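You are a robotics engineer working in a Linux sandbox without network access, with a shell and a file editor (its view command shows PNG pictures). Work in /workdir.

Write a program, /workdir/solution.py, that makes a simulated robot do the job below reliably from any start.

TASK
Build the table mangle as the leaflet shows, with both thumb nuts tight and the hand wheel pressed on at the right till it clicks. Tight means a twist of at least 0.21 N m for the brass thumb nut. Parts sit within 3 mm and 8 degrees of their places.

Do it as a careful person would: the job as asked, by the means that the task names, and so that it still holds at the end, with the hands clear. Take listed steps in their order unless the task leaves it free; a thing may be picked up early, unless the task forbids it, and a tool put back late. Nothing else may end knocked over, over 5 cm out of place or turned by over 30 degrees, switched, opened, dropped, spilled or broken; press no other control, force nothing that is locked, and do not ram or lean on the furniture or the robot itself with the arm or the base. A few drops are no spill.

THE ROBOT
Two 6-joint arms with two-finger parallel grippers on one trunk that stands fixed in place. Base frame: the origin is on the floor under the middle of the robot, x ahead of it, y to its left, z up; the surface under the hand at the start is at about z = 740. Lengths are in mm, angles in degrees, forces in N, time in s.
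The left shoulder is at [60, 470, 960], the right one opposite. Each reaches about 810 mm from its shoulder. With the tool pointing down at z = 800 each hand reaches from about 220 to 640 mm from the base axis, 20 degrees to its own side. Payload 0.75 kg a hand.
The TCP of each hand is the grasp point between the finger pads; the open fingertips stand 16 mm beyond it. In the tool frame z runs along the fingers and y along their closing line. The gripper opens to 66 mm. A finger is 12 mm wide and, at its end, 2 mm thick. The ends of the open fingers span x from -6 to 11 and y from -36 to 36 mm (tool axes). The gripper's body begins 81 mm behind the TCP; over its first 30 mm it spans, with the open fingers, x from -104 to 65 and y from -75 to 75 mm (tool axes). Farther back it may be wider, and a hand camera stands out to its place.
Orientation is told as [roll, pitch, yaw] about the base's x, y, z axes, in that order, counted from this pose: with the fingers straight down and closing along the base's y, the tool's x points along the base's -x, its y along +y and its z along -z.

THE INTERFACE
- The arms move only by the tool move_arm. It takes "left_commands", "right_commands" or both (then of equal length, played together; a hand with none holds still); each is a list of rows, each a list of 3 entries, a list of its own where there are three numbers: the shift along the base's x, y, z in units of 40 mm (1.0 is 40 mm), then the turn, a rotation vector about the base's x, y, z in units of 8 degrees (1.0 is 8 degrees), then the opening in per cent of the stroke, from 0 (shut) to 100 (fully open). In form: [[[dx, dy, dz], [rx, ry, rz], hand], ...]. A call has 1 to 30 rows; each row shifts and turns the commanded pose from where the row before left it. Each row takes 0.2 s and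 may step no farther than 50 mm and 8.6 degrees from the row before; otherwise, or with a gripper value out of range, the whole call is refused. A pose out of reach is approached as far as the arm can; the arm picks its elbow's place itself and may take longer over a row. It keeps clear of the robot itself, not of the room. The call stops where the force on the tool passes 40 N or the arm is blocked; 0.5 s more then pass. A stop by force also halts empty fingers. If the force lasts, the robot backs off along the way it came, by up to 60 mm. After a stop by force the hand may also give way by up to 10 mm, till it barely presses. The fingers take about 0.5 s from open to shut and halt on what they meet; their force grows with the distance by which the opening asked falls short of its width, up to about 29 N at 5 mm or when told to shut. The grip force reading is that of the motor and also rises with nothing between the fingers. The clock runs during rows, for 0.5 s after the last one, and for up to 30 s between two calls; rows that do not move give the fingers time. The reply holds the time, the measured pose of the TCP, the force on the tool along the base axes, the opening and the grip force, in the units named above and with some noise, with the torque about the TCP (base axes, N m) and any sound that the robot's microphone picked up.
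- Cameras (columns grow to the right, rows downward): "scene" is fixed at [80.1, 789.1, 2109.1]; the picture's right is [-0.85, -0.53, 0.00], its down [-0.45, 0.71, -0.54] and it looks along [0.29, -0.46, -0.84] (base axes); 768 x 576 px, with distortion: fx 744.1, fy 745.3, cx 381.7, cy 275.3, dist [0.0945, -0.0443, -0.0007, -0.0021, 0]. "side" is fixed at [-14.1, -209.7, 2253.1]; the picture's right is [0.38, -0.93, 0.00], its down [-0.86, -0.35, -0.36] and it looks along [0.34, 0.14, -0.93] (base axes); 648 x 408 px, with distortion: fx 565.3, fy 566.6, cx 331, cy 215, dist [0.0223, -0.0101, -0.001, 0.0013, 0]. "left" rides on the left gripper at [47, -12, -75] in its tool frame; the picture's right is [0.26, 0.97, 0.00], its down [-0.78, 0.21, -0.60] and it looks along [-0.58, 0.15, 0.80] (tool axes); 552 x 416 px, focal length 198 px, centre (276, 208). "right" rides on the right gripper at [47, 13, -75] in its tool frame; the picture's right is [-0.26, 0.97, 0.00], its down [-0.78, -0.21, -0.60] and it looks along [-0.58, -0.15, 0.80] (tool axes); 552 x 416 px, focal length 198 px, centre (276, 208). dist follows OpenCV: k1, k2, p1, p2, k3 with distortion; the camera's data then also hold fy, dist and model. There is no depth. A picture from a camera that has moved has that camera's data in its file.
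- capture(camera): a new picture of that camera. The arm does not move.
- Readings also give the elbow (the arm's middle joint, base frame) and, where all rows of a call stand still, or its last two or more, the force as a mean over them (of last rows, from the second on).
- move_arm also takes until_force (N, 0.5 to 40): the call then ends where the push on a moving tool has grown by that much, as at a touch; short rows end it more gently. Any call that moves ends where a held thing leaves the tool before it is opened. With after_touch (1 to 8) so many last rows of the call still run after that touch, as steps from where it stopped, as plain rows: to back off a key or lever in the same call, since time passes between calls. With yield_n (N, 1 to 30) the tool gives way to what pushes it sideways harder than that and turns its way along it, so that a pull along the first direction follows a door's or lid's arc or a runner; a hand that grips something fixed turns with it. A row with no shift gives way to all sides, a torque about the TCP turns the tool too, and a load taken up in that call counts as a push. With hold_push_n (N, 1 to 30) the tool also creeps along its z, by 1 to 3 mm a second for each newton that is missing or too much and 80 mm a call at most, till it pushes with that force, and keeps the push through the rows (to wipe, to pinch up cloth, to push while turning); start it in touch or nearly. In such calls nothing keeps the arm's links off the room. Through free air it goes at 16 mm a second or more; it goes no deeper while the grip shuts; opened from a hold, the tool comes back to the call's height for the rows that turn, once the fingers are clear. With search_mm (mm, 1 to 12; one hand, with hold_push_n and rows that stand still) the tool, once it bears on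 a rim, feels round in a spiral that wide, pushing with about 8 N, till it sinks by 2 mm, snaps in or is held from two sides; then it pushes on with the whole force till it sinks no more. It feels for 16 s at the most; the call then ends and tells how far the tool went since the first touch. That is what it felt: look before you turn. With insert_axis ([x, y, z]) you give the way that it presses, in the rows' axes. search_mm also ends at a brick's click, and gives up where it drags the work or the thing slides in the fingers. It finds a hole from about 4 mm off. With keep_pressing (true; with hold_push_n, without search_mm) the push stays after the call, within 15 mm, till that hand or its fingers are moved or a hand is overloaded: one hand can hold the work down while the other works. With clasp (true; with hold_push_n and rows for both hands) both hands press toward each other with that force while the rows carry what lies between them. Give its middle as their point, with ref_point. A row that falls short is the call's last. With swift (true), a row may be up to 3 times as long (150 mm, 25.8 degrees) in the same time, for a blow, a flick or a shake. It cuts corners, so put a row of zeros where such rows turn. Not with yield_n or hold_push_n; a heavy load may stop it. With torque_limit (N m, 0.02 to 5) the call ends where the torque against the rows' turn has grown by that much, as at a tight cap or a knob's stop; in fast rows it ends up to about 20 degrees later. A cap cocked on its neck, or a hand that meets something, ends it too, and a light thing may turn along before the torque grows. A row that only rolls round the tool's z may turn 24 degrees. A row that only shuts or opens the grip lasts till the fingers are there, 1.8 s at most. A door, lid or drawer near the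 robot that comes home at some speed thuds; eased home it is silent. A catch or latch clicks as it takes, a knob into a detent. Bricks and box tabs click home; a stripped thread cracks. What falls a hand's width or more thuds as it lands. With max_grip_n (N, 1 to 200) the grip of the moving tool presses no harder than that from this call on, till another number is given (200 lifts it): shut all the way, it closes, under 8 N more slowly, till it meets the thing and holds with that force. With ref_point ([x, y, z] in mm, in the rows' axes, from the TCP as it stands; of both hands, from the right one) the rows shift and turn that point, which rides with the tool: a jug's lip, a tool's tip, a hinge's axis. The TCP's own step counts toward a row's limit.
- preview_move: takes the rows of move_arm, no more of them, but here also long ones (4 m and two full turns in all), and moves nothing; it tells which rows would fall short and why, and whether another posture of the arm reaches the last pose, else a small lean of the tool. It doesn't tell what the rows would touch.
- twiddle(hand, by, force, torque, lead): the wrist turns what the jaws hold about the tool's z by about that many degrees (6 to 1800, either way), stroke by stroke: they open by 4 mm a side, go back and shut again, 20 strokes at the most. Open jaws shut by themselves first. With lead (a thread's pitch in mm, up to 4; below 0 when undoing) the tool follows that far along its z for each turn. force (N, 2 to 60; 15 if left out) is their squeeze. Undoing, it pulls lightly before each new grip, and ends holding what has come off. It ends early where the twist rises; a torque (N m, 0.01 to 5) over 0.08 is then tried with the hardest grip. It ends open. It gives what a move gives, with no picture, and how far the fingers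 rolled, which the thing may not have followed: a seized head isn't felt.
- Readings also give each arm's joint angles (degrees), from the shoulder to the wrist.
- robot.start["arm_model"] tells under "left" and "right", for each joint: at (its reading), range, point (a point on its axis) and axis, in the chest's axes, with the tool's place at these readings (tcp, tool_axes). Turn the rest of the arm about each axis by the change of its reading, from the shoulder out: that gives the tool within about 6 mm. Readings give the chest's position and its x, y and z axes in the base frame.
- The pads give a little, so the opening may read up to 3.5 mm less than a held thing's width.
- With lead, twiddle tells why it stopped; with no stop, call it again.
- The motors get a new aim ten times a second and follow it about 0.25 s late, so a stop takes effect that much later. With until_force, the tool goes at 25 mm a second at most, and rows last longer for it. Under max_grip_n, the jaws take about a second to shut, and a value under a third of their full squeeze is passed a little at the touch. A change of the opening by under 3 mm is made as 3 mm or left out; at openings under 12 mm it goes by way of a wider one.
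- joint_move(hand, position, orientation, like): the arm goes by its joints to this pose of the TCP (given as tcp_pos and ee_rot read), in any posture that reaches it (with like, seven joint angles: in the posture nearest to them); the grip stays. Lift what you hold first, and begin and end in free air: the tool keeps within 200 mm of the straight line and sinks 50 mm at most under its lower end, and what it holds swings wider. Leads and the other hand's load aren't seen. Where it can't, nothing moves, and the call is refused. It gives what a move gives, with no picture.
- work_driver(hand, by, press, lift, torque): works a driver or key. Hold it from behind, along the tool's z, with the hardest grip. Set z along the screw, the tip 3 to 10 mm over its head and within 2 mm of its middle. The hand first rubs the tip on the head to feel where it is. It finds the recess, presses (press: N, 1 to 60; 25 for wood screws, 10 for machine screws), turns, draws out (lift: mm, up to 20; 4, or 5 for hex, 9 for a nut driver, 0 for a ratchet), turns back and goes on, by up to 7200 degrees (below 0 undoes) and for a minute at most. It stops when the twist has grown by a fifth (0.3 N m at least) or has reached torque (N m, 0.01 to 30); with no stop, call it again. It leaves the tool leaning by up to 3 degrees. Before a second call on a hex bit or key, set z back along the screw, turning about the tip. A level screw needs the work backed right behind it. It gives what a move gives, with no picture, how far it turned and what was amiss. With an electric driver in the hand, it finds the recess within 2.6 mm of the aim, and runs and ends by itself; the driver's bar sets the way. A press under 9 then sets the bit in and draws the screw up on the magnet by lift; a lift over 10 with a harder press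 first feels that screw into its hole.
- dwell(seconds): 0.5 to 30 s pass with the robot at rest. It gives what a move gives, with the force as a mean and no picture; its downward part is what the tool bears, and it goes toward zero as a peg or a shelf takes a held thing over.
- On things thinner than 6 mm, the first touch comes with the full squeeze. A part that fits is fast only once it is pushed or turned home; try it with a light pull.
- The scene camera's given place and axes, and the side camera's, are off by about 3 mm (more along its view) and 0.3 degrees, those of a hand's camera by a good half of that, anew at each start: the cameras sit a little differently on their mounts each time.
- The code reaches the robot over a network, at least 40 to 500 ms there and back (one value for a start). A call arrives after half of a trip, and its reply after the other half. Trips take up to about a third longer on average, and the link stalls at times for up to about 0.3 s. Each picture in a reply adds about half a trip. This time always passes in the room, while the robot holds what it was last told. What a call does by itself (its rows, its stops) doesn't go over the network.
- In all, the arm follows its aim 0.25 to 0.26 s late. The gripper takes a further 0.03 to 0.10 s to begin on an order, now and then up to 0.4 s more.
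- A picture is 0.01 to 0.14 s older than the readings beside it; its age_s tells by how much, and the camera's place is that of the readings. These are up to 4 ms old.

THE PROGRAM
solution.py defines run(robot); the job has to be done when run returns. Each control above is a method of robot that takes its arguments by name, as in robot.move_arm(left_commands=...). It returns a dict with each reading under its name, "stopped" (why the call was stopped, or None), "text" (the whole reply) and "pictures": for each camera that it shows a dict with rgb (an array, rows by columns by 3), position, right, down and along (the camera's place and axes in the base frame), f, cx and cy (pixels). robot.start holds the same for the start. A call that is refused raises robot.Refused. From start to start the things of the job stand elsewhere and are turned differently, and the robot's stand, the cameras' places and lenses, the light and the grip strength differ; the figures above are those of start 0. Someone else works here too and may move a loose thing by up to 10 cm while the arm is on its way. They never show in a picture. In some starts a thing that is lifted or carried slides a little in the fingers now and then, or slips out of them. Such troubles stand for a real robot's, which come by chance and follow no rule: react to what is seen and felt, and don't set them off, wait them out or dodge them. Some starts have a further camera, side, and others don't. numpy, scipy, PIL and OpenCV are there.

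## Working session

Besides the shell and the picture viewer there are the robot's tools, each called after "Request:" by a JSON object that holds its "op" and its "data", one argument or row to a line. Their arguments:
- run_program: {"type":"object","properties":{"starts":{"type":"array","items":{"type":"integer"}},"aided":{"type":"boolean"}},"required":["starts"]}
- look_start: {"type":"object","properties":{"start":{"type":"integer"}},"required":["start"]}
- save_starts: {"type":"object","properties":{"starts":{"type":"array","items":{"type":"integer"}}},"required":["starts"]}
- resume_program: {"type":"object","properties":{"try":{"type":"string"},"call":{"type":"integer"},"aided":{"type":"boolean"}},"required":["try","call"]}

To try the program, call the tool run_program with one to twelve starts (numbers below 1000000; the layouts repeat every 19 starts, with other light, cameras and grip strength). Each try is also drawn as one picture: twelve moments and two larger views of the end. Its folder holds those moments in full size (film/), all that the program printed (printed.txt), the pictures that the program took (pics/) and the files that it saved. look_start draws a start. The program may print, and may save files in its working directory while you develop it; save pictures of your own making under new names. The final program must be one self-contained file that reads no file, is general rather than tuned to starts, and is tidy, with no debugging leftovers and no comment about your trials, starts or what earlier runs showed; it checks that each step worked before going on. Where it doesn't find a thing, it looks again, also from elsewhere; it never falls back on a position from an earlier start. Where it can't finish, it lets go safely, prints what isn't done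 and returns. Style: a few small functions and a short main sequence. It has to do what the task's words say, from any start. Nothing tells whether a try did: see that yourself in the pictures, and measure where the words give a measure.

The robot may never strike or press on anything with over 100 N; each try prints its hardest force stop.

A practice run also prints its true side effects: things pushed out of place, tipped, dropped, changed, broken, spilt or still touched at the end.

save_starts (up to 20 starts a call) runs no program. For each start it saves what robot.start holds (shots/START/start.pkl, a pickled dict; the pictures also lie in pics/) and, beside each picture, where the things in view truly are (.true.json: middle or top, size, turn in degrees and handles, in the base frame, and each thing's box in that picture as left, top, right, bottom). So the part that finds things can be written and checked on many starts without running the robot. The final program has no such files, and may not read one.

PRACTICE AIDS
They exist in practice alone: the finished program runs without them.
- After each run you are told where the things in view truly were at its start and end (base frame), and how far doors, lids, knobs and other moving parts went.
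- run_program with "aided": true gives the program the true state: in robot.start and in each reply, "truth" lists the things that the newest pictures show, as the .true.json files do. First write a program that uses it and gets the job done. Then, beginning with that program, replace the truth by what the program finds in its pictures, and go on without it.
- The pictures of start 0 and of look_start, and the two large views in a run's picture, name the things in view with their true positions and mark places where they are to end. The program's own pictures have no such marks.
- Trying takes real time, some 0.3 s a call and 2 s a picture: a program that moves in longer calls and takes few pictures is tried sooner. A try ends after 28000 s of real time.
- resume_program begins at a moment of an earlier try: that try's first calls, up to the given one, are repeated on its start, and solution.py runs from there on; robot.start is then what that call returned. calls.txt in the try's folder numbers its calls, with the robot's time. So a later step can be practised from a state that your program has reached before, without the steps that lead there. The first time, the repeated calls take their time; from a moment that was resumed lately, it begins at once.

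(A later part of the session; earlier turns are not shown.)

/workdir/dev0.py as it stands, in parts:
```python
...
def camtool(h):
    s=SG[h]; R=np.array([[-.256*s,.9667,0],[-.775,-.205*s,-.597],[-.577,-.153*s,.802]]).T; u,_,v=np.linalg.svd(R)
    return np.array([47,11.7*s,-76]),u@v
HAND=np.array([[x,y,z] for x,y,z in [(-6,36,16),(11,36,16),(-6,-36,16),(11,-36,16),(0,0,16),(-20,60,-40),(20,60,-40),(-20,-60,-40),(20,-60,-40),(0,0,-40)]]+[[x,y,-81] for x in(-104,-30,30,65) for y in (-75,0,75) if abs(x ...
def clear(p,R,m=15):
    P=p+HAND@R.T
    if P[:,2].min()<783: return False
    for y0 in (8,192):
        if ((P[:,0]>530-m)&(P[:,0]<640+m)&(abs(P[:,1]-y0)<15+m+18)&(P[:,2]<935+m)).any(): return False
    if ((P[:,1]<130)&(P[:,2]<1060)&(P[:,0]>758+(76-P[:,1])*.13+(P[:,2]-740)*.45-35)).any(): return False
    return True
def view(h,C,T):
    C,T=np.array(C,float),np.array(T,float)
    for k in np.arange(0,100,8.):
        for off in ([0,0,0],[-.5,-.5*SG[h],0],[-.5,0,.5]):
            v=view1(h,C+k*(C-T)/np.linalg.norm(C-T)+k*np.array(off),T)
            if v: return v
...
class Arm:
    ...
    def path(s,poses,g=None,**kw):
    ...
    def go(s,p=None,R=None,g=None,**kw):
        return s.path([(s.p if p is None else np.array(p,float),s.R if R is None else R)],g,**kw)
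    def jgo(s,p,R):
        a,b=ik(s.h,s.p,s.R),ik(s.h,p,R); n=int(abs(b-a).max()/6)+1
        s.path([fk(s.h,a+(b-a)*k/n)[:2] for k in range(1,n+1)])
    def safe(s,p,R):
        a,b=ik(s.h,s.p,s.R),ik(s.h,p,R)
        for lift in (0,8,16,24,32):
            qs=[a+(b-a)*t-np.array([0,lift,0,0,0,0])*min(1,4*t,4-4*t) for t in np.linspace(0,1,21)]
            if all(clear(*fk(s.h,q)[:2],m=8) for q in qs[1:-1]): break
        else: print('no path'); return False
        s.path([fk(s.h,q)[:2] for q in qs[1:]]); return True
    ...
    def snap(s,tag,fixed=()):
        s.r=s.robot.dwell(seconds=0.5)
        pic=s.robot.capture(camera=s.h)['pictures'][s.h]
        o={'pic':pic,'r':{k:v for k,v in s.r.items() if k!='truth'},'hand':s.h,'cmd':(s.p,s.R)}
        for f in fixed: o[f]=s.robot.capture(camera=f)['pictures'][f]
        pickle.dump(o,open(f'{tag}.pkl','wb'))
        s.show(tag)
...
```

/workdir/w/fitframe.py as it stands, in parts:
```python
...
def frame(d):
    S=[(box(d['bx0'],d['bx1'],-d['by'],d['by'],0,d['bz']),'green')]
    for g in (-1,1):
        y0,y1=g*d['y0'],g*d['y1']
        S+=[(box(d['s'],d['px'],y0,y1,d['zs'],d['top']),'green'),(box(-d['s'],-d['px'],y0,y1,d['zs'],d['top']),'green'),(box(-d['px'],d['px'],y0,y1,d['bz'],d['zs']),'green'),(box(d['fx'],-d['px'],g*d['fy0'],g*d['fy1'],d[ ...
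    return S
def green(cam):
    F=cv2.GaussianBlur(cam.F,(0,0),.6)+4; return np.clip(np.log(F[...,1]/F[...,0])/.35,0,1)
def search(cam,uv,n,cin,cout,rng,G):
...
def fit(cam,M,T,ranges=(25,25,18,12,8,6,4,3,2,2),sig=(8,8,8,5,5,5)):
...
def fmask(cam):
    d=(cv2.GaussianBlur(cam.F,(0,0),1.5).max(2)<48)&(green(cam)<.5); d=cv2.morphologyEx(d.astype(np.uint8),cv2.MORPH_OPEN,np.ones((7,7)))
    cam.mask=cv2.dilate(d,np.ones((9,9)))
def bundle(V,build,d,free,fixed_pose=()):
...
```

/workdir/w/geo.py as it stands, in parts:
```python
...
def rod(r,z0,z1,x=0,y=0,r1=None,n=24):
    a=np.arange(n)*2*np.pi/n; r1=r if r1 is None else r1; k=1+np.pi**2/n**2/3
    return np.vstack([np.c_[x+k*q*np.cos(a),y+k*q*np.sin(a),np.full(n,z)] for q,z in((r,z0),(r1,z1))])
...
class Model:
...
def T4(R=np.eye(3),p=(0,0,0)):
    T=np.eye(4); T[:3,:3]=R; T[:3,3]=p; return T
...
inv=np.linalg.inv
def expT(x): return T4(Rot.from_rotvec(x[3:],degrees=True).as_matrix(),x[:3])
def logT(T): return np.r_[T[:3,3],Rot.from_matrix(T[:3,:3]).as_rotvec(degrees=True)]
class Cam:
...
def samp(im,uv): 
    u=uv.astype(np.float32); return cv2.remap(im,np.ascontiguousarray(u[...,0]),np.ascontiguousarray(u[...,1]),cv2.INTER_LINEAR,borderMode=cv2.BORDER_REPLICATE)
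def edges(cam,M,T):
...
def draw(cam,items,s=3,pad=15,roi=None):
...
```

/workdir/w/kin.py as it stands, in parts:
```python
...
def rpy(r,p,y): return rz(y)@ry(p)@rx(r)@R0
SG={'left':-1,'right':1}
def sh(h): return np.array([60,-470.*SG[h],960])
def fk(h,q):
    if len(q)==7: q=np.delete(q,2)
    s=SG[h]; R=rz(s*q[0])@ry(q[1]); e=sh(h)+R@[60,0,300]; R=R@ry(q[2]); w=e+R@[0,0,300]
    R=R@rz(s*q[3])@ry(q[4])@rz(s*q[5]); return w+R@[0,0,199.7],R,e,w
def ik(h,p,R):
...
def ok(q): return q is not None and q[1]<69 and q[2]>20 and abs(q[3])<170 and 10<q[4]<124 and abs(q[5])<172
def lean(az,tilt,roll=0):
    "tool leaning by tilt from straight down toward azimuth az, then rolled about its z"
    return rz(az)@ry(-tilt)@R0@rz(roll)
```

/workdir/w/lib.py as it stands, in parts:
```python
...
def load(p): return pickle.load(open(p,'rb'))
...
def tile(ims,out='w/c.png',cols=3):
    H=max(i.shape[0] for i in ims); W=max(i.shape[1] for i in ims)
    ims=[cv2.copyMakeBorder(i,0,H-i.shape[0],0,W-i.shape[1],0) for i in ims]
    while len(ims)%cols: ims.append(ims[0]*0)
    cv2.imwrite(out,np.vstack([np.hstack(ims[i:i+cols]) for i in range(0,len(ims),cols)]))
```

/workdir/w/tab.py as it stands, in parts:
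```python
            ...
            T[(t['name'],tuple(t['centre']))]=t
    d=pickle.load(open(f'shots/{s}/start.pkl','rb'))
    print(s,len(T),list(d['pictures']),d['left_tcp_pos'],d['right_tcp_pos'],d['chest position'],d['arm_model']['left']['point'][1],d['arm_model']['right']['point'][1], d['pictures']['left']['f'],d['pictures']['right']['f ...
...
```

View /workdir/w/c.png

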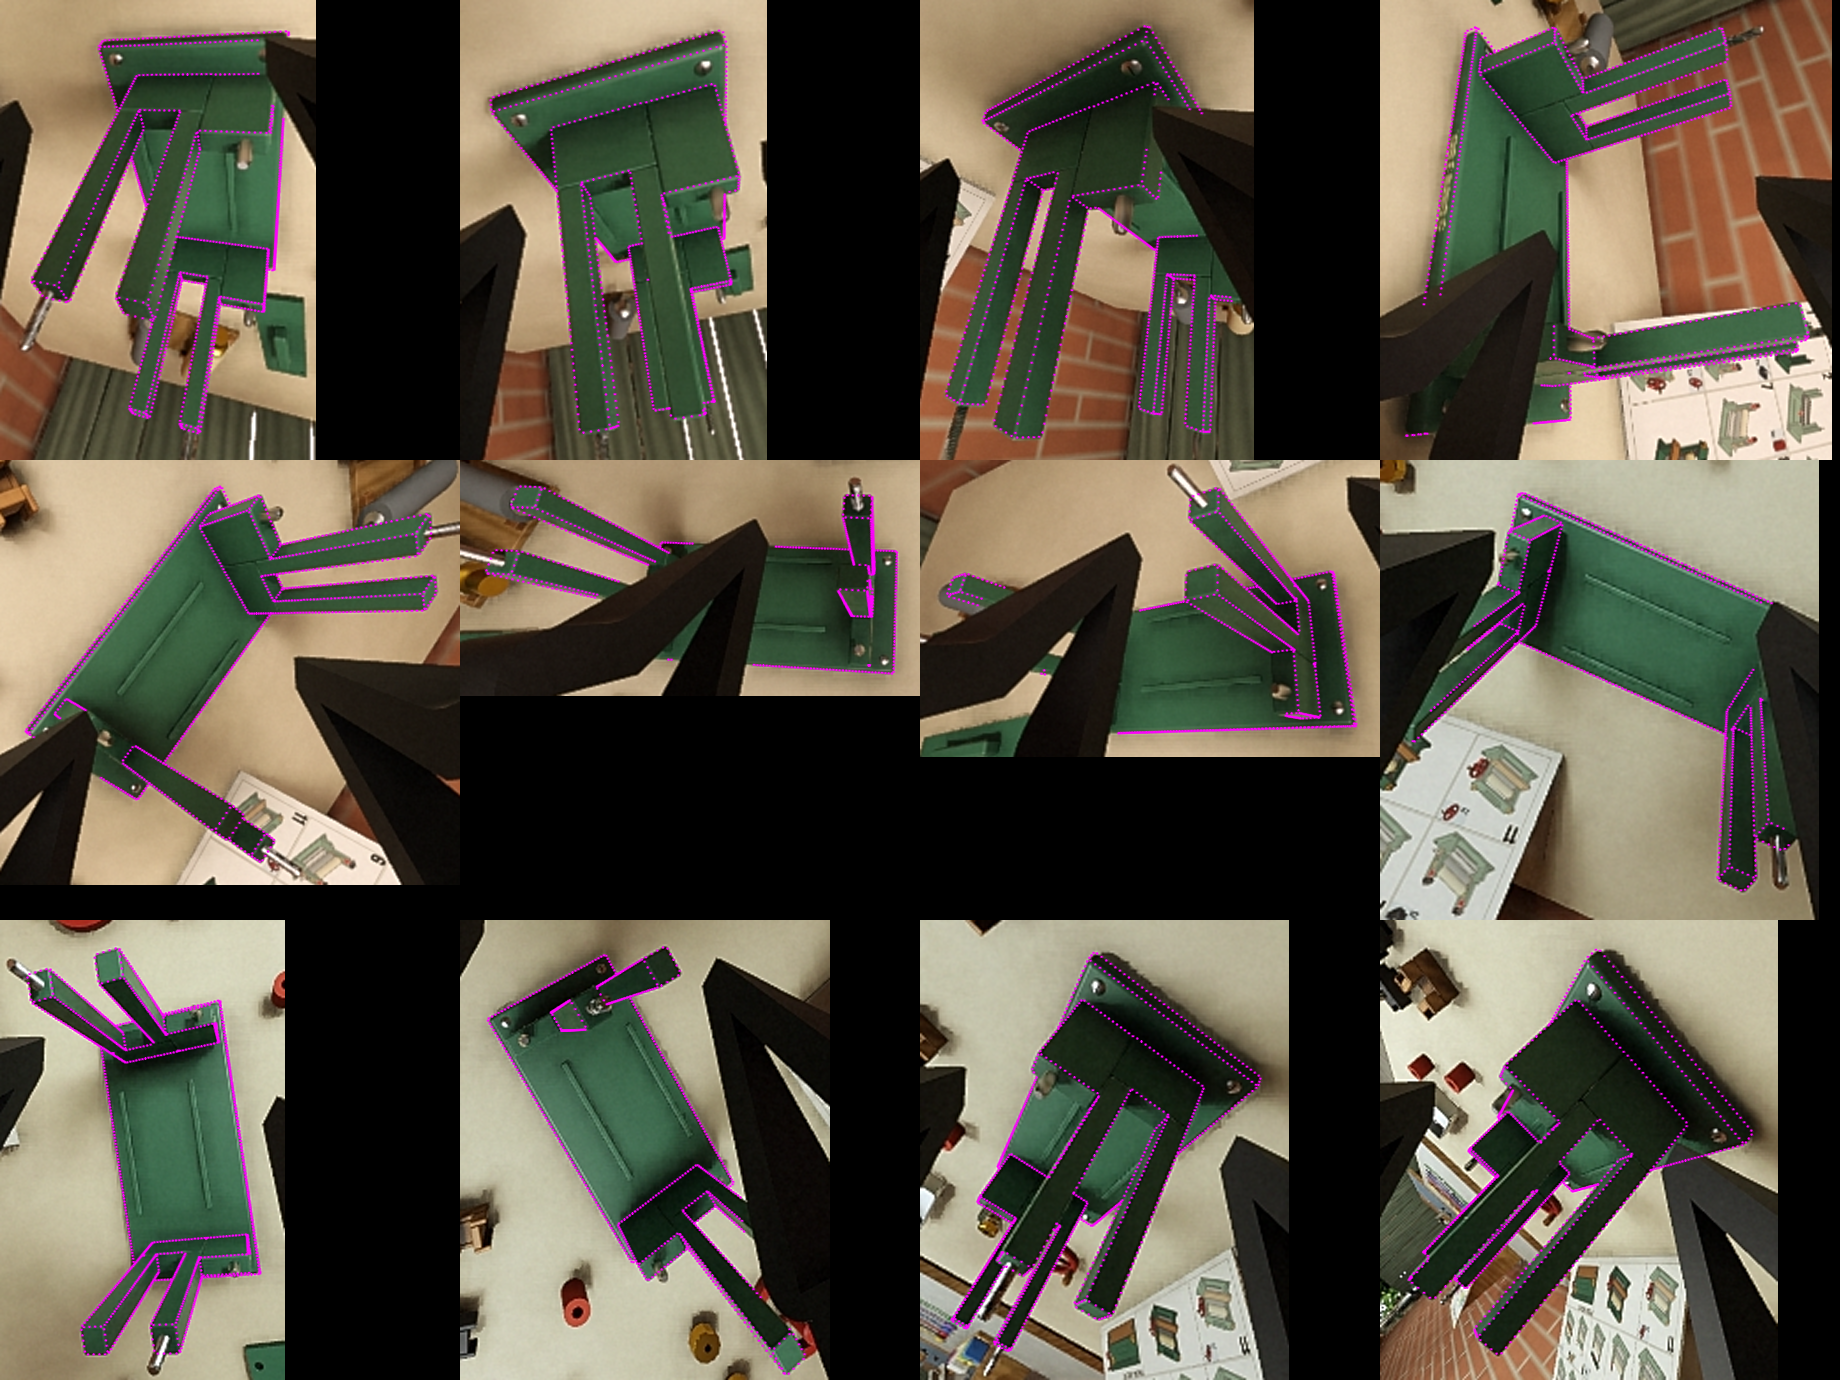

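```bash
cd /workdir; cat > w/ff2.py <<'E'
import sys; sys.path.insert(0,'/workdir/w')
from fitframe import *
d,V=load('w/ff.pkl')
def frame2(d):
    S=frame(d)
    for g in (-1,1):
        S+=[(rod(d['sr'],d['top'],d['sz'],-g*d['sx'],g*d['sy'],n=12),'steel'),(rod(d['pr'],d['fz'],d['pz'],d['pgx'],g*d['pgy'],n=12),'steel'),(box(g*d['r0'],g*d['r1'],-d['ry'],d['ry'],d['bz'],d['rz']),'green')]
    return S
d.update(fy0=75,bz=10,sr=3,sz=190,sx=19.5,sy=95.4,pr=4,pz=80,pgx=-54,pgy=89,r0=28,r1=31,ry=60,rz=13)
W=T4(rz(0),[589,102,740])
M=Model(frame2(d))
for k in 'l5 l7 l8 l9 l10 r16'.split():
    o=load(f'runs/005_start2/{k}.pkl'); cam=Cam(o['pic']); fmask(cam); T=fit(cam,M,inv(cam.T)@W); 
    if T: V.append(dict(cam=cam,T=T[0],k=k))
for v in V: v['T']=fit(v['cam'],M,inv(v['cam'].T)@W)[0]
for it in range(16): d=bundle(V,frame2,d,[k for k in d if k!='by'])
print(d); M=Model(frame2(d)); ims=[]
for v in V:
    print(v['k'],logT(inv(W)@v['cam'].T@v['T']),np.median(abs(v['r'])))
    if v['k'] in 'r7 r9 r11 l1 l5 l7'.split(): ims.append(draw(v['cam'],[(M,v['T'])],s=620))
tile(ims,cols=3); pickle.dump((d,V),open('w/ff2.pkl','wb'))
E
time python3 w/ff2.py | tail -21
```

```text
med 0.30118187808844404
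med 0.3017151209330365
{'bx0': -69.8, 'bx1': 48.56, 'by': 125, 'bz': 9.01, 'y0': 88.08, 'y1': 102.98, 's': 12.94, 'px': 26.18, 'top': 164.93, 'zs': 47.45, 'fx': -63.69, 'fz': 65.11, 'fy0': 76.36, 'fy1': 102.76, 'sr': 2.21, 'sz': 189.37, 'sx': 19.2, 'sy': 95.23, 'pr': 2.66, 'pz': 80.65, 'pgx': -53.88, 'pgy': 90.14, 'r0': 30.99, 'r1': 30.67, 'ry': 59.08, 'rz': 10.33}
r5 [-4.63  4.38  3.57  1.03 -0.49  2.41] 0.3203200316774808
r6 [ 5.86  4.31 10.47  1.82 -2.23  0.91] 0.4106085943561814
r7 [ 0.11  0.86  1.82  0.14 -0.29  1.61] 0.37504523045026766
r8 [ 15.01 -17.39  -3.56  -2.19  -1.3   -1.89] 0.37951417997051723
r9 [ 8.05  4.32  5.4   1.11 -1.36  1.41] 0.301142210748807
r10 [-4.18 -3.81 -5.1  -0.71  0.49  2.43] 0.3157001114821798
r11 [-3.91 -8.25 -7.38 -1.37  0.73  1.4 ] 0.3121816692117846
l0 [ 0.89  2.5  -0.68  1.21  0.38 -1.39] 0.2895095356542557
l1 [ 0.48  2.24 -0.82  1.02  0.2  -1.57] 0.2504911969683128
l2 [-0.75  6.52  0.36  1.63  0.69  0.13] 0.2782689191697527
l3 [-5.39 -1.23  0.71  0.43  0.51 -1.54] 0.2233647930442284
l4 [-4.68 -3.44  2.95 -0.19  0.15 -1.73] 0.23053013036267134
l5 [-1.55  0.88 -5.37  1.55  0.81 -1.14] 0.396699369051905
l7 [-3.49  2.22 -3.49  1.27  0.89 -1.17] 0.22228555051366278
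l8 [ 4.22 -1.46 -0.16  1.06  0.21 -1.51] 0.2909350605259327
l9 [ 0.15 -0.59 -1.36  1.15  0.82 -1.09] 0.19686445631549876
l10 [-0.43 -0.66 -1.57  1.29 -0.08 -1.05] 0.20534020164184902
r16 [-1.94 13.18  0.15  2.78  0.32  2.45] 0.22343221172936528
real	0m12.987s
user	0m12.622s
sys	0m0.592s
```

View /workdir/w/c.png

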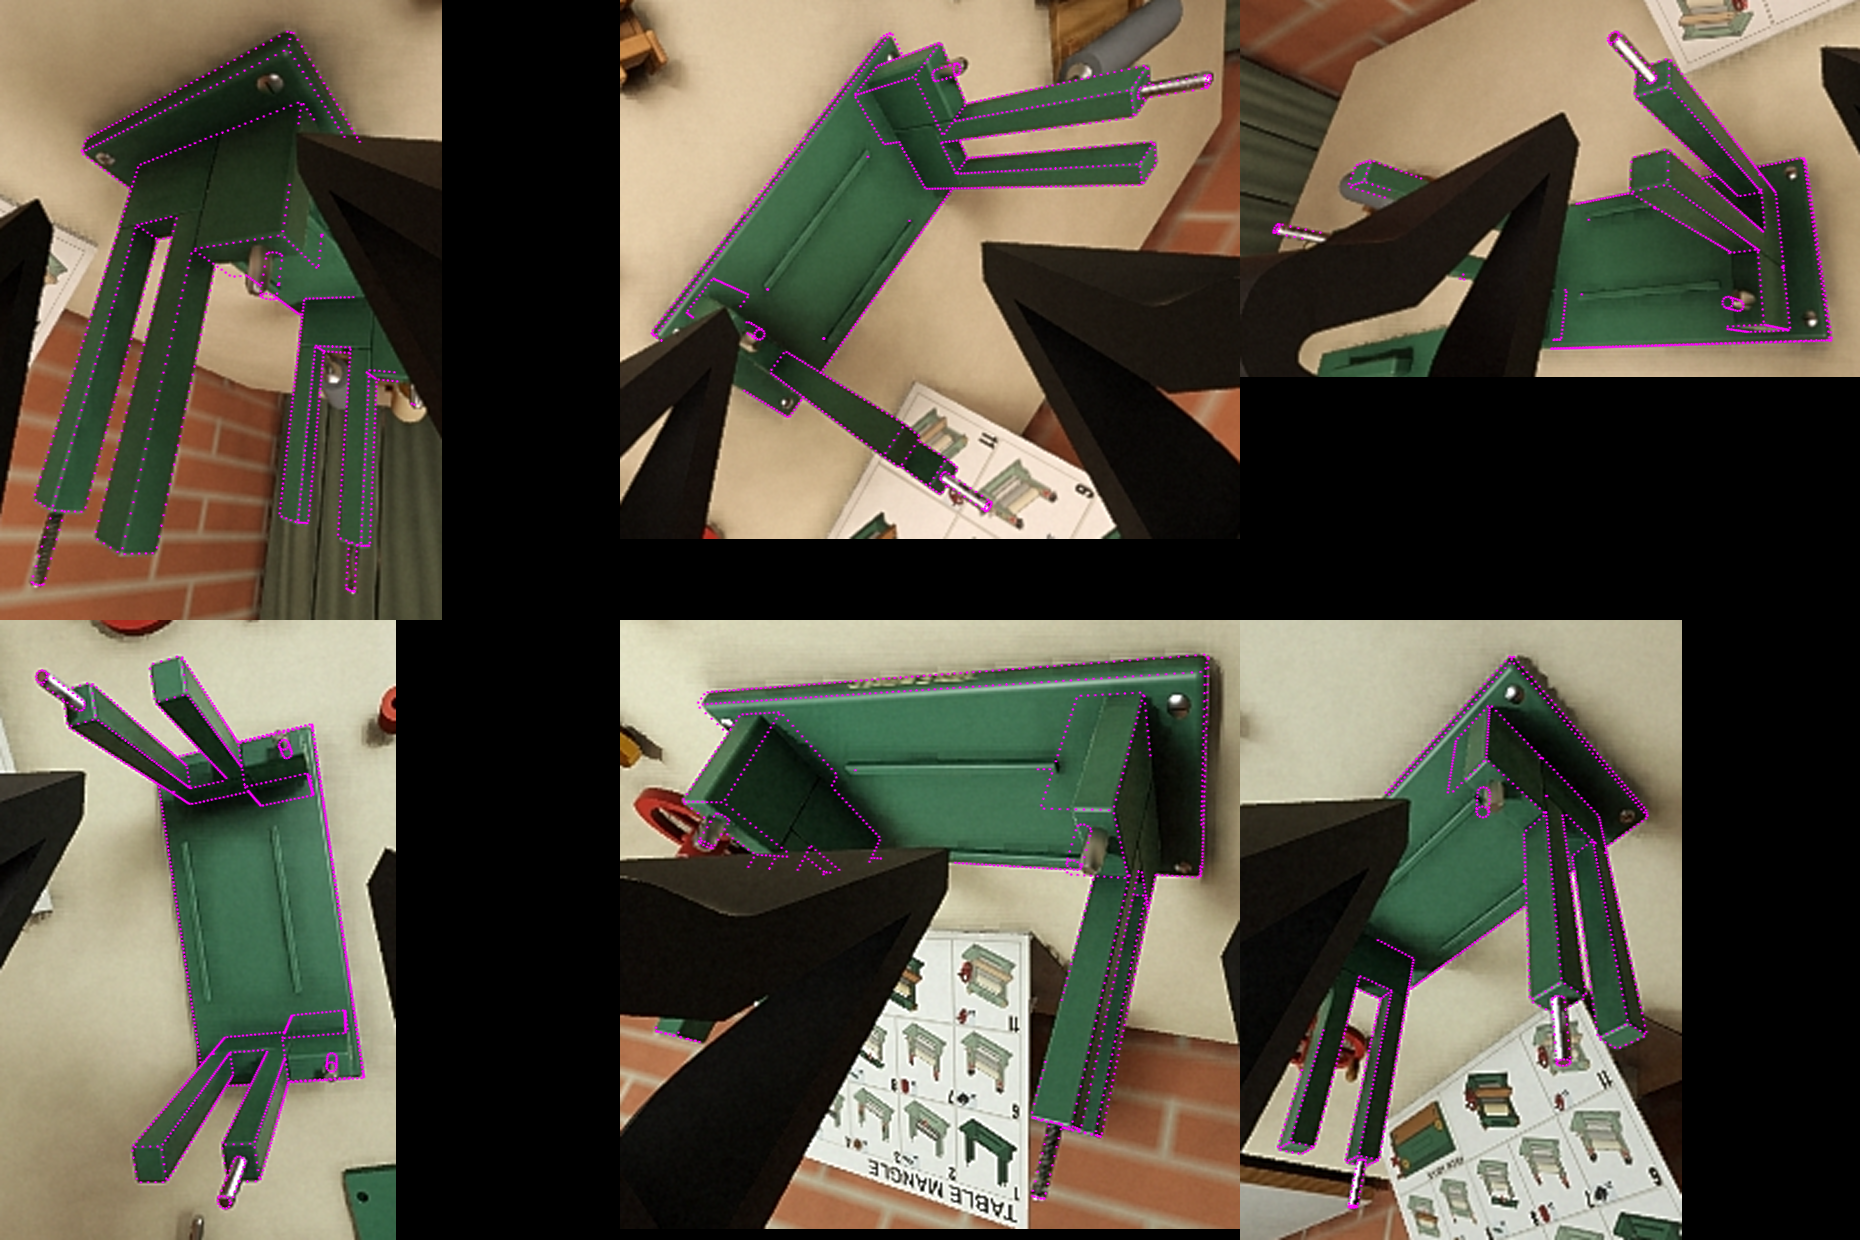

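```bash
cd /workdir; sed -i "s/d.update(fy0=75,.*/d.update(fy0=88,bz=10,sr=2.8,sz=190,sx=19.5,sy=95.4,pr=4,pz=80,pgx=-54,pgy=95.4,r0=29,r1=33,ry=60,rz=13)/" w/ff2.py; python3 w/ff2.py | grep bx0
cat > solution.py <<'E'
import sys; sys.path.insert(0,'/workdir')
from dev0 import *
def run(robot):
    L,R=Arm(robot,'left'),Arm(robot,'right')
    rng=np.random.default_rng(1)
    L.go([330,350,1090])
    for A in (R,L):
        k=0; pc,Rc=camtool(A.h)
        while k<36:
            p=rng.uniform([380,-250,800],[640,450,1080]); az=np.degrees(np.arctan2(p[1]-sh(A.h)[1],p[0]-60))
            Rr=lean(az+rng.uniform(-60,60),rng.uniform(0,85),rng.uniform(-170,170)); q=ik(A.h,p,Rr)
            if not(ok(q) and q[4]>22 and clear(p,Rr,m=30)): continue
            c=(np.array([590,100,830])-p-Rr@pc)@Rr@Rc
            if c[2]<0 or abs(c[0]/c[2])>.5 or not -.7<c[1]/c[2]<.2 or c[2]>330: continue
            if not A.safe(p,Rr): continue
            A.snap(f'{A.h[0]}{k}'); k+=1
            if k%3==0:
                for j in range(2):
                    q2=q+rng.choice([-1.5,1.5],6)*[1,.5,.5,2,2,2]
                    if ok(q2): A.go(*fk(A.h,q2)[:2]); A.go(p,Rr); A.snap(f'{A.h[0]}{k-1}_{j}')
        A.safe(np.array([350,-350.*SG[A.h],1050]),rpy(0,0,0))
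    print('\n'*3000)
E
```

```text
{'bx0': -69.82, 'bx1': 48.6, 'by': 125, 'bz': 9.01, 'y0': 88.1, 'y1': 103.02, 's': 12.94, 'px': 26.16, 'top': 164.84, 'zs': 47.41, 'fx': -63.63, 'fz': 65.26, 'fy0': 87.9, 'fy1': 102.74, 'sr': 2.18, 'sz': 189.3, 'sx': 19.2, 'sy': 95.27, 'pr': 3.56, 'pz': 80.7, 'pgx': -52.24, 'pgy': 95.66, 'r0': 31.25, 'r1': 32.74, 'ry': 59.49, 'rz': 10.59}
```

Request:
{"op": "run_program", "data": {
  "starts": [2]
}}

```text
start 2: the program ran to its end; ended at 735 s after 436 calls; force stops 0; side effects: none; picture: runs/006_start2/film.png
truly, at the start (base frame, mm): drip pan middle [432.0, -233.0, 752.0], turned -96.0 degrees; wooden bearing middle [454.0, 224.0, 753.0], turned -104.0 degrees; pressure block middle [362.0, 75.0, 754.0], turned -111.0 degrees; rubber buffer middle [465.0, -19.0, 752.0], turned -100.0 degrees; wooden bearing middle [424.0, 84.0, 753.0], turned -110.0 degrees; pressure block middle [376.0, 20.0, 754.0], turned -120.0 degrees; rubber buffer middle [407.0, -96.0, 752.0], turned -81.0 degrees; grey roller middle [688.0, 433.0, 768.0], turned 163.0 degrees; cream roller middle [612.0, 472.0, 768.0], turned -17.0 degrees; top bar middle [505.0, 404.0, 753.0], turned -85.0 degrees; feed board middle [386.0, 424.0, 746.0], turned -99.0 degrees; brass thumb nut middle [539.0, -129.0, 748.0], turned -105.0 degrees; brass thumb nut middle [543.0, -191.0, 748.0], turned -85.0 degrees; hand wheel middle [631.0, -172.0, 757.0], turned -84.0 degrees
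truly, at the end (base frame, mm): drip pan middle [432.0, -233.0, 752.0], turned -96.0 degrees; wooden bearing middle [454.0, 224.0, 753.0], turned -104.0 degrees; pressure block middle [362.0, 75.0, 754.0], turned -111.0 degrees; rubber buffer middle [465.0, -19.0, 752.0], turned -100.0 degrees; wooden bearing middle [424.0, 84.0, 753.0], turned -110.0 degrees; pressure block middle [376.0, 20.0, 754.0], turned -120.0 degrees; rubber buffer middle [407.0, -96.0, 752.0], turned -81.0 degrees; grey roller middle [688.0, 433.0, 768.0], turned 163.0 degrees; cream roller middle [612.0, 472.0, 768.0], turned -17.0 degrees; top bar middle [505.0, 404.0, 753.0], turned -85.0 degrees; feed board middle [386.0, 424.0, 746.0], turned -99.0 degrees; brass thumb nut middle [539.0, -129.0, 748.0], turned -105.0 degrees; brass thumb nut middle [543.0, -191.0, 748.0], turned -85.0 degrees; hand wheel middle [631.0, -172.0, 757.0], turned -84.0 degrees; roller rest middle [652.0, 460.0, 748.0], turned -108.0 degrees
```

```bash
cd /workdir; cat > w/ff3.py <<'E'
import sys; sys.path.insert(0,'/workdir/w')
from fitframe import *
import os
d,_=load('w/ff2.pkl')
def frame2(d):
    S=frame(d)
    for g in (-1,1):
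        S+=[(rod(d['sr'],d['top'],d['sz'],-g*d['sx'],g*d['sy'],n=12),'steel'),(rod(d['pr'],d['fz'],d['pz'],d['pgx'],g*d['pgy'],n=12),'steel')]
    return S
W=T4(rz(0),[589,102,740]); M=Model(frame2(d)); V=[]
for h in 'lr':
    fs=sorted(glob.glob(f'runs/006_start2/{h}*.pkl'),key=os.path.getmtime); O=[load(f) for f in fs]
    mx=np.percentile([o['pic']['rgb'].max(2) for o in O],75,axis=0); m=cv2.dilate((mx<70).astype(np.uint8),np.ones((7,7)))
    cv2.imwrite(f'w/fm_{h}.png',m*255)
    for f,o in zip(fs,O):
        cam=Cam(o['pic']); cam.mask=m; r=fit(cam,M,inv(cam.T)@W)
        if r: V.append(dict(cam=cam,T=r[0],k=os.path.basename(f)[:-4],o={k:v for k,v in o.items() if k!='pic'},r=r[4]))
G=[v for v in V if np.median(abs(v['r']))<.42 and len(v['r'])>150 and '_' not in v['k']]
print(len(V),len(G))
for it in range(5): d=bundle(G,frame2,d,[k for k in d if k not in 'by r0 r1 ry rz'.split()])
print(d); M=Model(frame2(d))
for v in V: r=fit(v['cam'],M,v['T'],(3,2,2)); v['T'],v['r']=r[0],r[4]; v['Tc']=v['cam'].T; del v['cam']
pickle.dump((d,V),open('w/ff3.pkl','wb'))
E
time python3 w/ff3.py
cat > w/kc.py <<'E'
import sys; sys.path.insert(0,'/workdir/w')
from fitframe import *
from scipy.optimize import least_squares
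d,V=load('w/ff3.pkl')
V=[v for v in V if np.median(abs(v['r']))<.42 and len(v['r'])>120]
def torques(h,q):
    p,R,e,w=fk(h,q); s=sh(h); S=SG[h]; A=rz(S*q[0]); B=A@ry(q[1]+q[2]); C=B@rz(S*q[3])
    ax=[np.array([0,0,S]),A[:,1],A[:,1],B[:,2]*S,C[:,1],R[:,2]*S]; pt=[s,s,e,w,w,w]
    ms=[(1,.8,s*.3+e*.7),(2,.75,e*.45+w*.55),(5,.75,w+R@[-12,0,85])]
    return np.array([sum(ax[j]@np.cross((c-pt[j])/1000,[0,0,-9.81*m]) for k,m,c in ms if k>=j) for j in range(6)])
for v in V:
    h=v['o']['hand']; r=v['o']['r']; v['h']=h; v['q']=ik(h,r[h+'_tcp_pos'],rpy(*r[h+'_ee_rot'])); q=np.delete(r[h+'_joint angles'],2); v['q']=q
    v['C']=inv(T4(*fk(h,q)[1::-1]))@v['Tc']; v['tau']=torques(h,q); v['qc']=ik(h,*v['o']['cmd'])
def res(x,mode,pr=True):
    W=T4(rz(x[2]),[589+x[0],102+x[1],740]); sc=1+x[3]/100; out=[]
    for v in V:
        y=x[4:34] if v['h']=='left' else x[34:64]
        q=v['q']+y[:6]+y[6:12]*v['tau']*('g' in mode)+y[18:24]*np.tanh(v['tau']/.05)*('b' in mode)+y[24:30]*np.tanh((v['qc']-v['q'])/.1)*('d' in mode)
        T=T4(*fk(v['h'],q)[1::-1])@v['C']@expT(y[12:18]); Tm=v['T'].copy(); Tm[:3,3]*=sc
        c=T4(p=[0,0,100]); out.append(logT(inv(W@c)@T@Tm@c)*[1,1,1,3,3,3])
    out=np.array(out)
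    if not pr: return out/[1,1,1,3,3,3]
    sg=np.r_[50,50,10,3,np.tile(np.r_[[2]*6,[2]*6,2,2,2,.2,.2,.2,[1]*12],2)]
    return np.r_[out.ravel(),x/sg]
for mode in ('','g','gb','gbd'):
    s=least_squares(res,np.zeros(64),args=(mode,),loss='soft_l1',max_nfev=12); r=res(s.x,mode,False); print(mode,'rms',1.48*np.median(abs(r),0),s.x[:4])
    if mode in('g','gbd'): print(s.x[4:].reshape(-1,6))
    if mode=='g': rg=r
for v,a in list(zip(V,rg))[:24]: print(v['k'],a,v['tau'],v['qc']-v['q'])
E
time python3 w/kc.py
```

```text
119 69
med 0.3023180777216044
med 0.30157627325506914
med 0.30037225346558444
med 0.3023706380428596
med 0.30165694956839023
{'bx0': -69.94, 'bx1': 48.82, 'by': 125, 'bz': 8.33, 'y0': 88.1, 'y1': 102.97, 's': 12.97, 'px': 26.16, 'top': 164.82, 'zs': 47.64, 'fx': -63.58, 'fz': 64.66, 'fy0': 88.08, 'fy1': 103.18, 'sr': 2.06, 'sz': 189.15, 'sx': 19.19, 'sy': 95.3, 'pr': 3.22, 'pz': 80.54, 'pgx': -52.09, 'pgy': 95.97, 'r0': 31.25, 'r1': 32.74, 'ry': 59.49, 'rz': 10.59}
 rms [0.35 0.34 0.5  0.15 0.16 0.1 ] [ 3.06 -7.65 -0.4  -0.42]
g rms [0.32 0.37 0.45 0.12 0.14 0.09] [ 2.92 -7.6  -0.39 -0.49]
[[ 0.44  0.11 -0.03  0.39 -1.43  1.1 ]
 [ 0.   -0.01  0.01  0.38  0.17 -0.39]
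 [-0.4  -0.68  2.12  0.01  0.   -0.01]
 [ 0.    0.   -0.   -0.    0.    0.  ]
 [-0.   -0.   -0.   -0.   -0.    0.  ]
 [ 0.13  0.46 -0.39 -1.88  1.25  3.38]
 [-0.   -0.01  0.02  0.23  0.01  0.4 ]
 [-0.1   0.83 -2.99 -0.1   0.19  0.16]
 [ 0.    0.    0.    0.    0.    0.  ]
 [ 0.    0.    0.    0.    0.    0.  ]]
gb rms [0.33 0.37 0.44 0.12 0.13 0.1 ] [ 2.88 -7.6  -0.39 -0.48]
gbd rms [0.63 0.51 0.58 0.26 0.26 0.14] [ 1.03 -1.57  0.05 -0.54]
[[ 0.08 -0.41  0.3   0.41 -1.61  0.96]
 [ 0.    0.06  0.08  0.09  0.07  0.01]
 [-0.35  0.37  0.06 -0.    0.09 -0.19]
 [ 0.   -0.39  0.29  0.08  0.03  0.05]
 [ 0.02  0.01  0.01  0.02 -0.    0.11]
 [ 0.53  0.27 -0.35 -1.9   1.14  2.28]
 [ 0.   -0.01  0.04  0.23  0.04  0.  ]
 [ 0.68 -0.1  -0.57 -0.05 -0.45  1.  ]
 [ 0.    0.25 -0.33  0.03 -0.01  0.04]
 [-0.   -0.01  0.   -0.03 -0.   -0.04]]
l0 [-3.61  1.77  2.74 -0.13 -0.58 -0.1 ] [ 0.    7.65  3.69  0.18  0.27 -0.04] [ 0.62 -0.24  0.49 -2.21 -1.09  2.09]
l1 [ 0.83 -0.34 -0.67  0.19  0.08  0.14] [0.   5.38 3.61 0.31 0.2  0.01] [ 0.12 -0.61  0.06 -0.2   0.27  0.56]
l2 [ 0.17  0.2   0.44  0.32 -0.03  0.1 ] [ 0.    6.97  2.7  -0.37 -0.27 -0.06] [-0.24  0.92  0.27  2.08  0.47 -1.79]
l2_0 [ 0.18 -0.67 -0.17  0.13 -0.03  0.1 ] [ 0.    6.96  2.64 -0.36 -0.28 -0.06] [-0.24  0.22 -0.33  2.58  0.47 -2.59]
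l2_1 [ 0.31 -0.51 -0.19  0.   -0.03  0.08] [ 0.    6.97  2.65 -0.36 -0.28 -0.06] [-0.14  0.22 -0.23  2.18  0.57 -1.89]
l3 [ 0.17 -0.03  0.26  0.22 -0.2   0.02] [ 0.    8.03  3.68 -0.23  0.22  0.02] [-0.3   0.34 -0.77  1.54  0.16 -1.33]
l4 [ 0.03 -0.29 -0.35  0.14 -0.24  0.09] [ 0.    7.87  3.51  0.08  0.13 -0.01] [ 0.62 -0.43 -0.32 -1.33 -0.47  0.34]
l5 [ 0.42 -0.44 -0.39  0.08  0.04 -0.08] [ 0.    6.54  3.6   0.28  0.18 -0.04] [ 0.52 -1.05  0.52 -1.8  -0.52  1.91]
l5_0 [ 0.26 -0.56 -0.09  0.06  0.05 -0.08] [ 0.    6.47  3.61  0.29  0.19 -0.05] [ 0.22 -0.15  0.42 -1.5  -0.72  1.91]
l5_1 [ 0.36 -0.38 -0.19  0.09  0.03 -0.09] [ 0.    6.47  3.61  0.29  0.19 -0.04] [ 0.32 -0.15  0.42 -1.5  -0.52  1.41]
l6 [ 0.61 -0.03 -0.67  0.08  0.13  0.05] [0.   6.24 3.54 0.26 0.12 0.03] [-0.53 -1.1  -0.7   1.18 -0.11 -0.44]
l7 [ 0.12 -0.51 -0.66  0.28 -0.09  0.01] [ 0.    7.63  3.71 -0.02  0.3  -0.02] [ 0.39 -0.21  0.07 -1.36 -1.23  0.93]
l8 [ 0.24  0.49  0.95 -0.11  0.12  0.08] [ 0.    5.51  1.81 -0.23 -0.51  0.02] [-0.23  0.34 -0.53  0.11  1.26 -0.77]
l8_0 [ 0.29 -0.25  0.24 -0.23  0.05  0.05] [ 0.    5.46  1.77 -0.23 -0.51  0.01] [-0.33  0.44 -1.43 -0.29  1.16 -0.67]
l8_1 [ 0.24  0.28  0.71 -0.16  0.11  0.05] [ 0.    5.5   1.81 -0.23 -0.51  0.02] [ 0.07  0.44 -0.73 -0.19  1.26 -0.67]
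l9 [-0.45 -0.    0.43  0.04 -0.19  0.04] [0.   7.4  3.62 0.14 0.23 0.02] [-0.43 -0.43  0.57  1.1  -2.59 -1.02]
l10 [ 0.38 -0.65  0.18  0.05 -0.02 -0.05] [ 0.    4.69  3.74 -0.15  0.43 -0.03] [ 0.78 -1.07  1.14 -2.68 -2.84  3.4 ]
l11 [-0.48  0.61  0.57  0.2  -0.12  0.1 ] [ 0.    7.23  3.59 -0.33  0.15  0.03] [ 0.72 -0.1  -0.15 -0.85 -1.05  0.28]
l11_0 [-0.36  0.42  0.58  0.19 -0.12  0.08] [ 0.    7.29  3.59 -0.33  0.15  0.03] [ 0.42 -0.9  -0.15 -0.85 -0.85 -0.12]
l11_1 [-0.16  0.55  0.46  0.24 -0.14  0.08] [ 0.    7.3   3.59 -0.33  0.15  0.03] [ 0.62 -0.9   0.45 -1.05 -0.75  0.58]
l12 [-0.31  0.05  0.2   0.09 -0.17 -0.06] [ 0.    6.8   3.68 -0.01  0.32 -0.01] [ 0.67 -1.26  0.51 -1.62 -1.17  1.62]
l13 [ 0.04  0.46 -0.94  0.05 -0.02 -0.03] [ 0.    7.81  3.32  0.45 -0.13  0.04] [-0.18 -0.35  0.48 -1.57 -1.66  1.26]
l14 [ 0.41 -0.32 -0.08  0.05  0.09 -0.01] [ 0.    4.66  2.46 -0.24 -0.4   0.03] [-0.32  0.37 -0.26  0.44  1.29 -0.94]
l14_0 [ 0.82 -0.28 -0.24  0.08  0.09 -0.04] [ 0.    4.62  2.51 -0.24 -0.4   0.03] [-0.52  1.17 -0.16  0.34  1.59 -1.24]
real	0m26.102s
user	0m25.679s
sys	0m0.660s

real	0m30.933s
user	0m35.365s
sys	0m0.060s
```

```bash
cd /workdir
cat > w/allframes.py <<'E'
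import sys; sys.path.insert(0,'/workdir/w')
from fitframe import *
d=dict(bx0=-69.6,bx1=48.6,by=124.5,bz=9,y0=87.6,y1=102.5,s=13,px=26,top=164,zs=47.4,fx=-63.3,fz=64.4,fy0=87.6,fy1=102.5)
M=Model(frame(d)); out={}
P=np.array([[x,y,9] for x in np.linspace(-66,45,8) for y in np.linspace(-121,121,14)]+[[x,y,z] for x in(-19,19) for y in(-95,95) for z in range(60,165,10)])
for s in range(19):
    S=load(f'shots/{s}/start.pkl'); cams=[Cam(S['pictures'][k]) for k in('scene','side')]; G=[green(c) for c in cams]
    def sc(x): 
        Q=ap(T4(rz(x[2]),[x[0],x[1],740]),P); return sum(samp(g,c.px(ap(inv(c.T),Q))[None]).mean() for c,g in zip(cams,G))
    x=max(((a,b,c) for a in range(540,680,10) for b in range(20,200,10) for c in range(-16,17,4)),key=sc); W=T4(rz(x[2]),[x[0],x[1],740]); o=[]
    for c in cams:
        if c.rgb.mean()<10 or (s in(11,14) and c is cams[0]): continue
        T=inv(c.T)@W
        for rng in (6,4,4,3,2,2):
            i,uv,n,ci,co=edges(c,M,inv(c.T)@W); off,k=search(c,uv,n,ci,co,rng,green(c)); i,uv,n,off=i[k],uv[k],n[k],off[k]
            J=np.array([((c.px(ap(inv(c.T)@W@expT(e*1e-2),M.P[i]))-uv)*n).sum(1)/1e-2 for e in np.eye(6)[[0,1,5]]]).T; w=1/(1+(off/(rng*.3))**2)
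            y=np.linalg.solve(J.T@(J*w[:,None]),J.T@(off*w)); W=W@expT(np.array([y[0],y[1],0,0,0,y[2]]))
        o.append(logT(W)[[0,1,5]])
    f=np.mean(o,0); W=T4(rz(f[2]),[f[0],f[1],740]); out[s]=f
    a=ap(W,np.array([[19,-95,0],[0,-95,0],[-19,95,0]])); r=lambda p,h:np.hypot(*(p-sh(h))[:2]).round()
    print(s,np.round(o,0).tolist(),'Rstud',r(a[0],'left'),r(a[0],'right'),'Lstud',r(a[2],'left'))
pickle.dump(out,open('w/frames.pkl','wb'))
E
python3 w/allframes.py
```

```text
0 [[592.0, 110.0, 0.0], [592.0, 108.0, 0.0]] Rstud 716.0 734.0 Lstud 578.0
1 [[595.0, 154.0, 0.0]] Rstud 690.0 766.0 Lstud 561.0
2 [[595.0, 103.0, -0.0], [593.0, 100.0, -0.0]] Rstud 721.0 730.0 Lstud 583.0
3 [[586.0, 104.0, 0.0], [591.0, 95.0, 0.0]] Rstud 719.0 725.0 Lstud 579.0
4 [[599.0, 99.0, -0.0], [587.0, 104.0, 0.0]] Rstud 721.0 729.0 Lstud 582.0
5 [[641.0, 97.0, 0.0], [638.0, 102.0, 0.0]] Rstud 758.0 764.0 Lstud 624.0
6 [[591.0, 102.0, 0.0], [590.0, 97.0, -0.0]] Rstud 720.0 726.0 Lstud 581.0
7 [[595.0, 101.0, -0.0], [589.0, 97.0, -0.0]] Rstud 722.0 726.0 Lstud 583.0
8 [[591.0, 100.0, 0.0], [588.0, 100.0, -0.0]] Rstud 719.0 726.0 Lstud 580.0
9 [[588.0, 100.0, -0.0], [593.0, 106.0, 0.0]] Rstud 718.0 728.0 Lstud 579.0
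10 [[587.0, 105.0, 0.0], [595.0, 103.0, 0.0]] Rstud 718.0 729.0 Lstud 579.0
11 [[593.0, 100.0, 0.0]] Rstud 722.0 729.0 Lstud 583.0
12 [[589.0, 93.0, 0.0], [588.0, 101.0, 0.0]] Rstud 720.0 723.0 Lstud 580.0
13 [[587.0, 100.0, -0.0], [590.0, 103.0, -0.0]] Rstud 717.0 726.0 Lstud 579.0
14 [[592.0, 103.0, 0.0]] Rstud 719.0 730.0 Lstud 581.0
15 [[642.0, 104.0, 0.0], [640.0, 107.0, 0.0]] Rstud 756.0 769.0 Lstud 623.0
16 [[596.0, 100.0, -0.0], [593.0, 101.0, 0.0]] Rstud 723.0 729.0 Lstud 584.0
17 [[594.0, 103.0, 0.0], [589.0, 103.0, -0.0]] Rstud 719.0 729.0 Lstud 580.0
18 [[593.0, 100.0, 0.0], [591.0, 102.0, -0.0]] Rstud 721.0 728.0 Lstud 582.0
```

```bash
cd /workdir
cat > solution.py <<'E'
import sys; sys.path.insert(0,'/workdir')
from dev0 import *
def run(robot):
    t=time.time()
    L,R=Arm(robot,'left'),Arm(robot,'right')
    L.go([330,300,1100])
    for g in (100,75,50,25,0,100):
        R.go([430,-300,900],g=g); R.snap(f'g{g}')
    R.jgo(np.array([440,-60,900]),lean(55,60,0))
    k=0
    for C,T,rolls in (((420,-50,1160),(400,-100,930),range(-160,161,20)),((470,40,1090),(430,-80,920),range(160,-161,-40)),((400,90,990),(430,-80,920),range(-160,161,40))):
        v=view('left',C,T); print(v); L.jgo(v[0],v[1])
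        for r in rolls:
            for rr in np.arange(0,1): R.jgo(np.array([440,-60,900]),lean(55,60,r))
            L.snap(f'c{k}'); k+=1
        L.jgo(np.array([350,150,1120]),L.R)
    print(time.time()-t,'\n'*3000)
E
python3 - <<'E'
from dev0 import *
for C,T in (((420,-50,1160),(400,-100,930)),((470,40,1090),(430,-80,920)),((400,90,990),(430,-80,920))): print(view('left',C,T))
print(ik('right',np.array([440,-60,900]),lean(55,60,0)))
E
```

```text
(array([ 417.1,  -73.6, 1073.1]), array([[ 0.3, -0.9,  0.3],
       [-0.6, -0.5, -0.6],
       [ 0.7,  0. , -0.7]]), array([ 54.8,  33.2,  49.7,   7.9,  53.3, 170.3]))
(array([ 458.8,   -9.1, 1015.3]), array([[ 0.9,  0.1,  0.4],
       [ 0.3, -0.9, -0.3],
       [ 0.3,  0.4, -0.8]]), array([  52.1,   34.7,   53. ,   -6.7,   61.2, -114.6]))
(array([413.2,  10.2, 950.2]), array([[ 0.1,  1. ,  0.1],
       [ 0.9, -0. , -0.5],
       [-0.5,  0.1, -0.9]]), array([ 46.7,  29.4,  74.2,  21.8,  51.8, -57.5]))
[  43.7   23.6  111.1  144.9   17.2 -151.9]
```

```bash
cd /workdir; cat > solution.py <<'E'
import sys; sys.path.insert(0,'/workdir')
from dev0 import *
def run(robot):
    t=time.time()
    L,R=Arm(robot,'left'),Arm(robot,'right')
    L.go([300,250,1100])
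    for g in (100,75,50,25,0,100):
        R.go([430,-300,900],g=g); R.snap(f'g{g}')
    P=np.array([480,-60,950])
    R.jgo(P,lean(44,38,0))
    k=0
    for C,T,rolls in (((260,90,1110),(440,-100,1020),range(-160,161,20)),((370,50,990),(470,-70,965),range(160,-161,-20))):
        v=view('left',C,T); L.jgo(v[0],v[1])
        for r in rolls:
            R.jgo(P,lean(44,38,r))
            L.snap(f'c{k}'); k+=1
    print(time.time()-t,'\n'*3000)
E
python3 - <<'E'
from dev0 import *
P=np.array([480,-60,950]); R=lean(44,38,0)
for C,T in (((260,90,1110),(440,-100,1020)),((370,50,990),(470,-70,965))):
    v=view('left',C,T); print(v[0],v[2]); Q=(v[0]+HAND@v[1].T-P)@R; print(np.c_[np.hypot(Q[:,0],Q[:,1]),Q[:,2]].T)
print(ik('right',P,R))
E
```

```text
[ 315.6   28.4 1074.8] [60.5  6.7 85.8 -1.7 52.   6.7]
[[ 166.3  178.1  169.6  183.5  170.2  204.8  228.2  194.5  226.2  208.1  177.   213.7  218.3  237.2  260.3  258.3  269.   283.3  218.4  200.7]
 [-104.5  -95.6 -150.4 -141.5 -124.3 -128.2 -107.3 -204.7 -183.9 -156.  -233.6 -242.7 -194.9 -147.1 -211.4 -163.6 -115.8 -145.3 -239.7 -271.6]]
[425.5 -17.9 969.4] [53.7 25.8 81.9 -3.7 28.1 -8. ]
[[  52.1   60.6   70.4   82.    57.1  103.4  118.   100.3  128.3   98.8   83.6  123.8  115.4  141.8  165.4  149.6  161.9  171.1  128.3  107.1]
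 [  -0.6   11.5  -33.9  -21.8  -13.   -28.9   -0.4  -84.5  -55.9  -42.4 -138.2 -120.1  -85.4  -50.7  -77.3  -42.5   -7.8  -17.6 -147.1 -170.3]]
[44.4 24.9 84.4 -0.4 32.7  0.7]
```

```bash
cd /workdir; sed -i 's/(370,50,990)/(345,80,1000)/' solution.py
```

```text
(no output)
```

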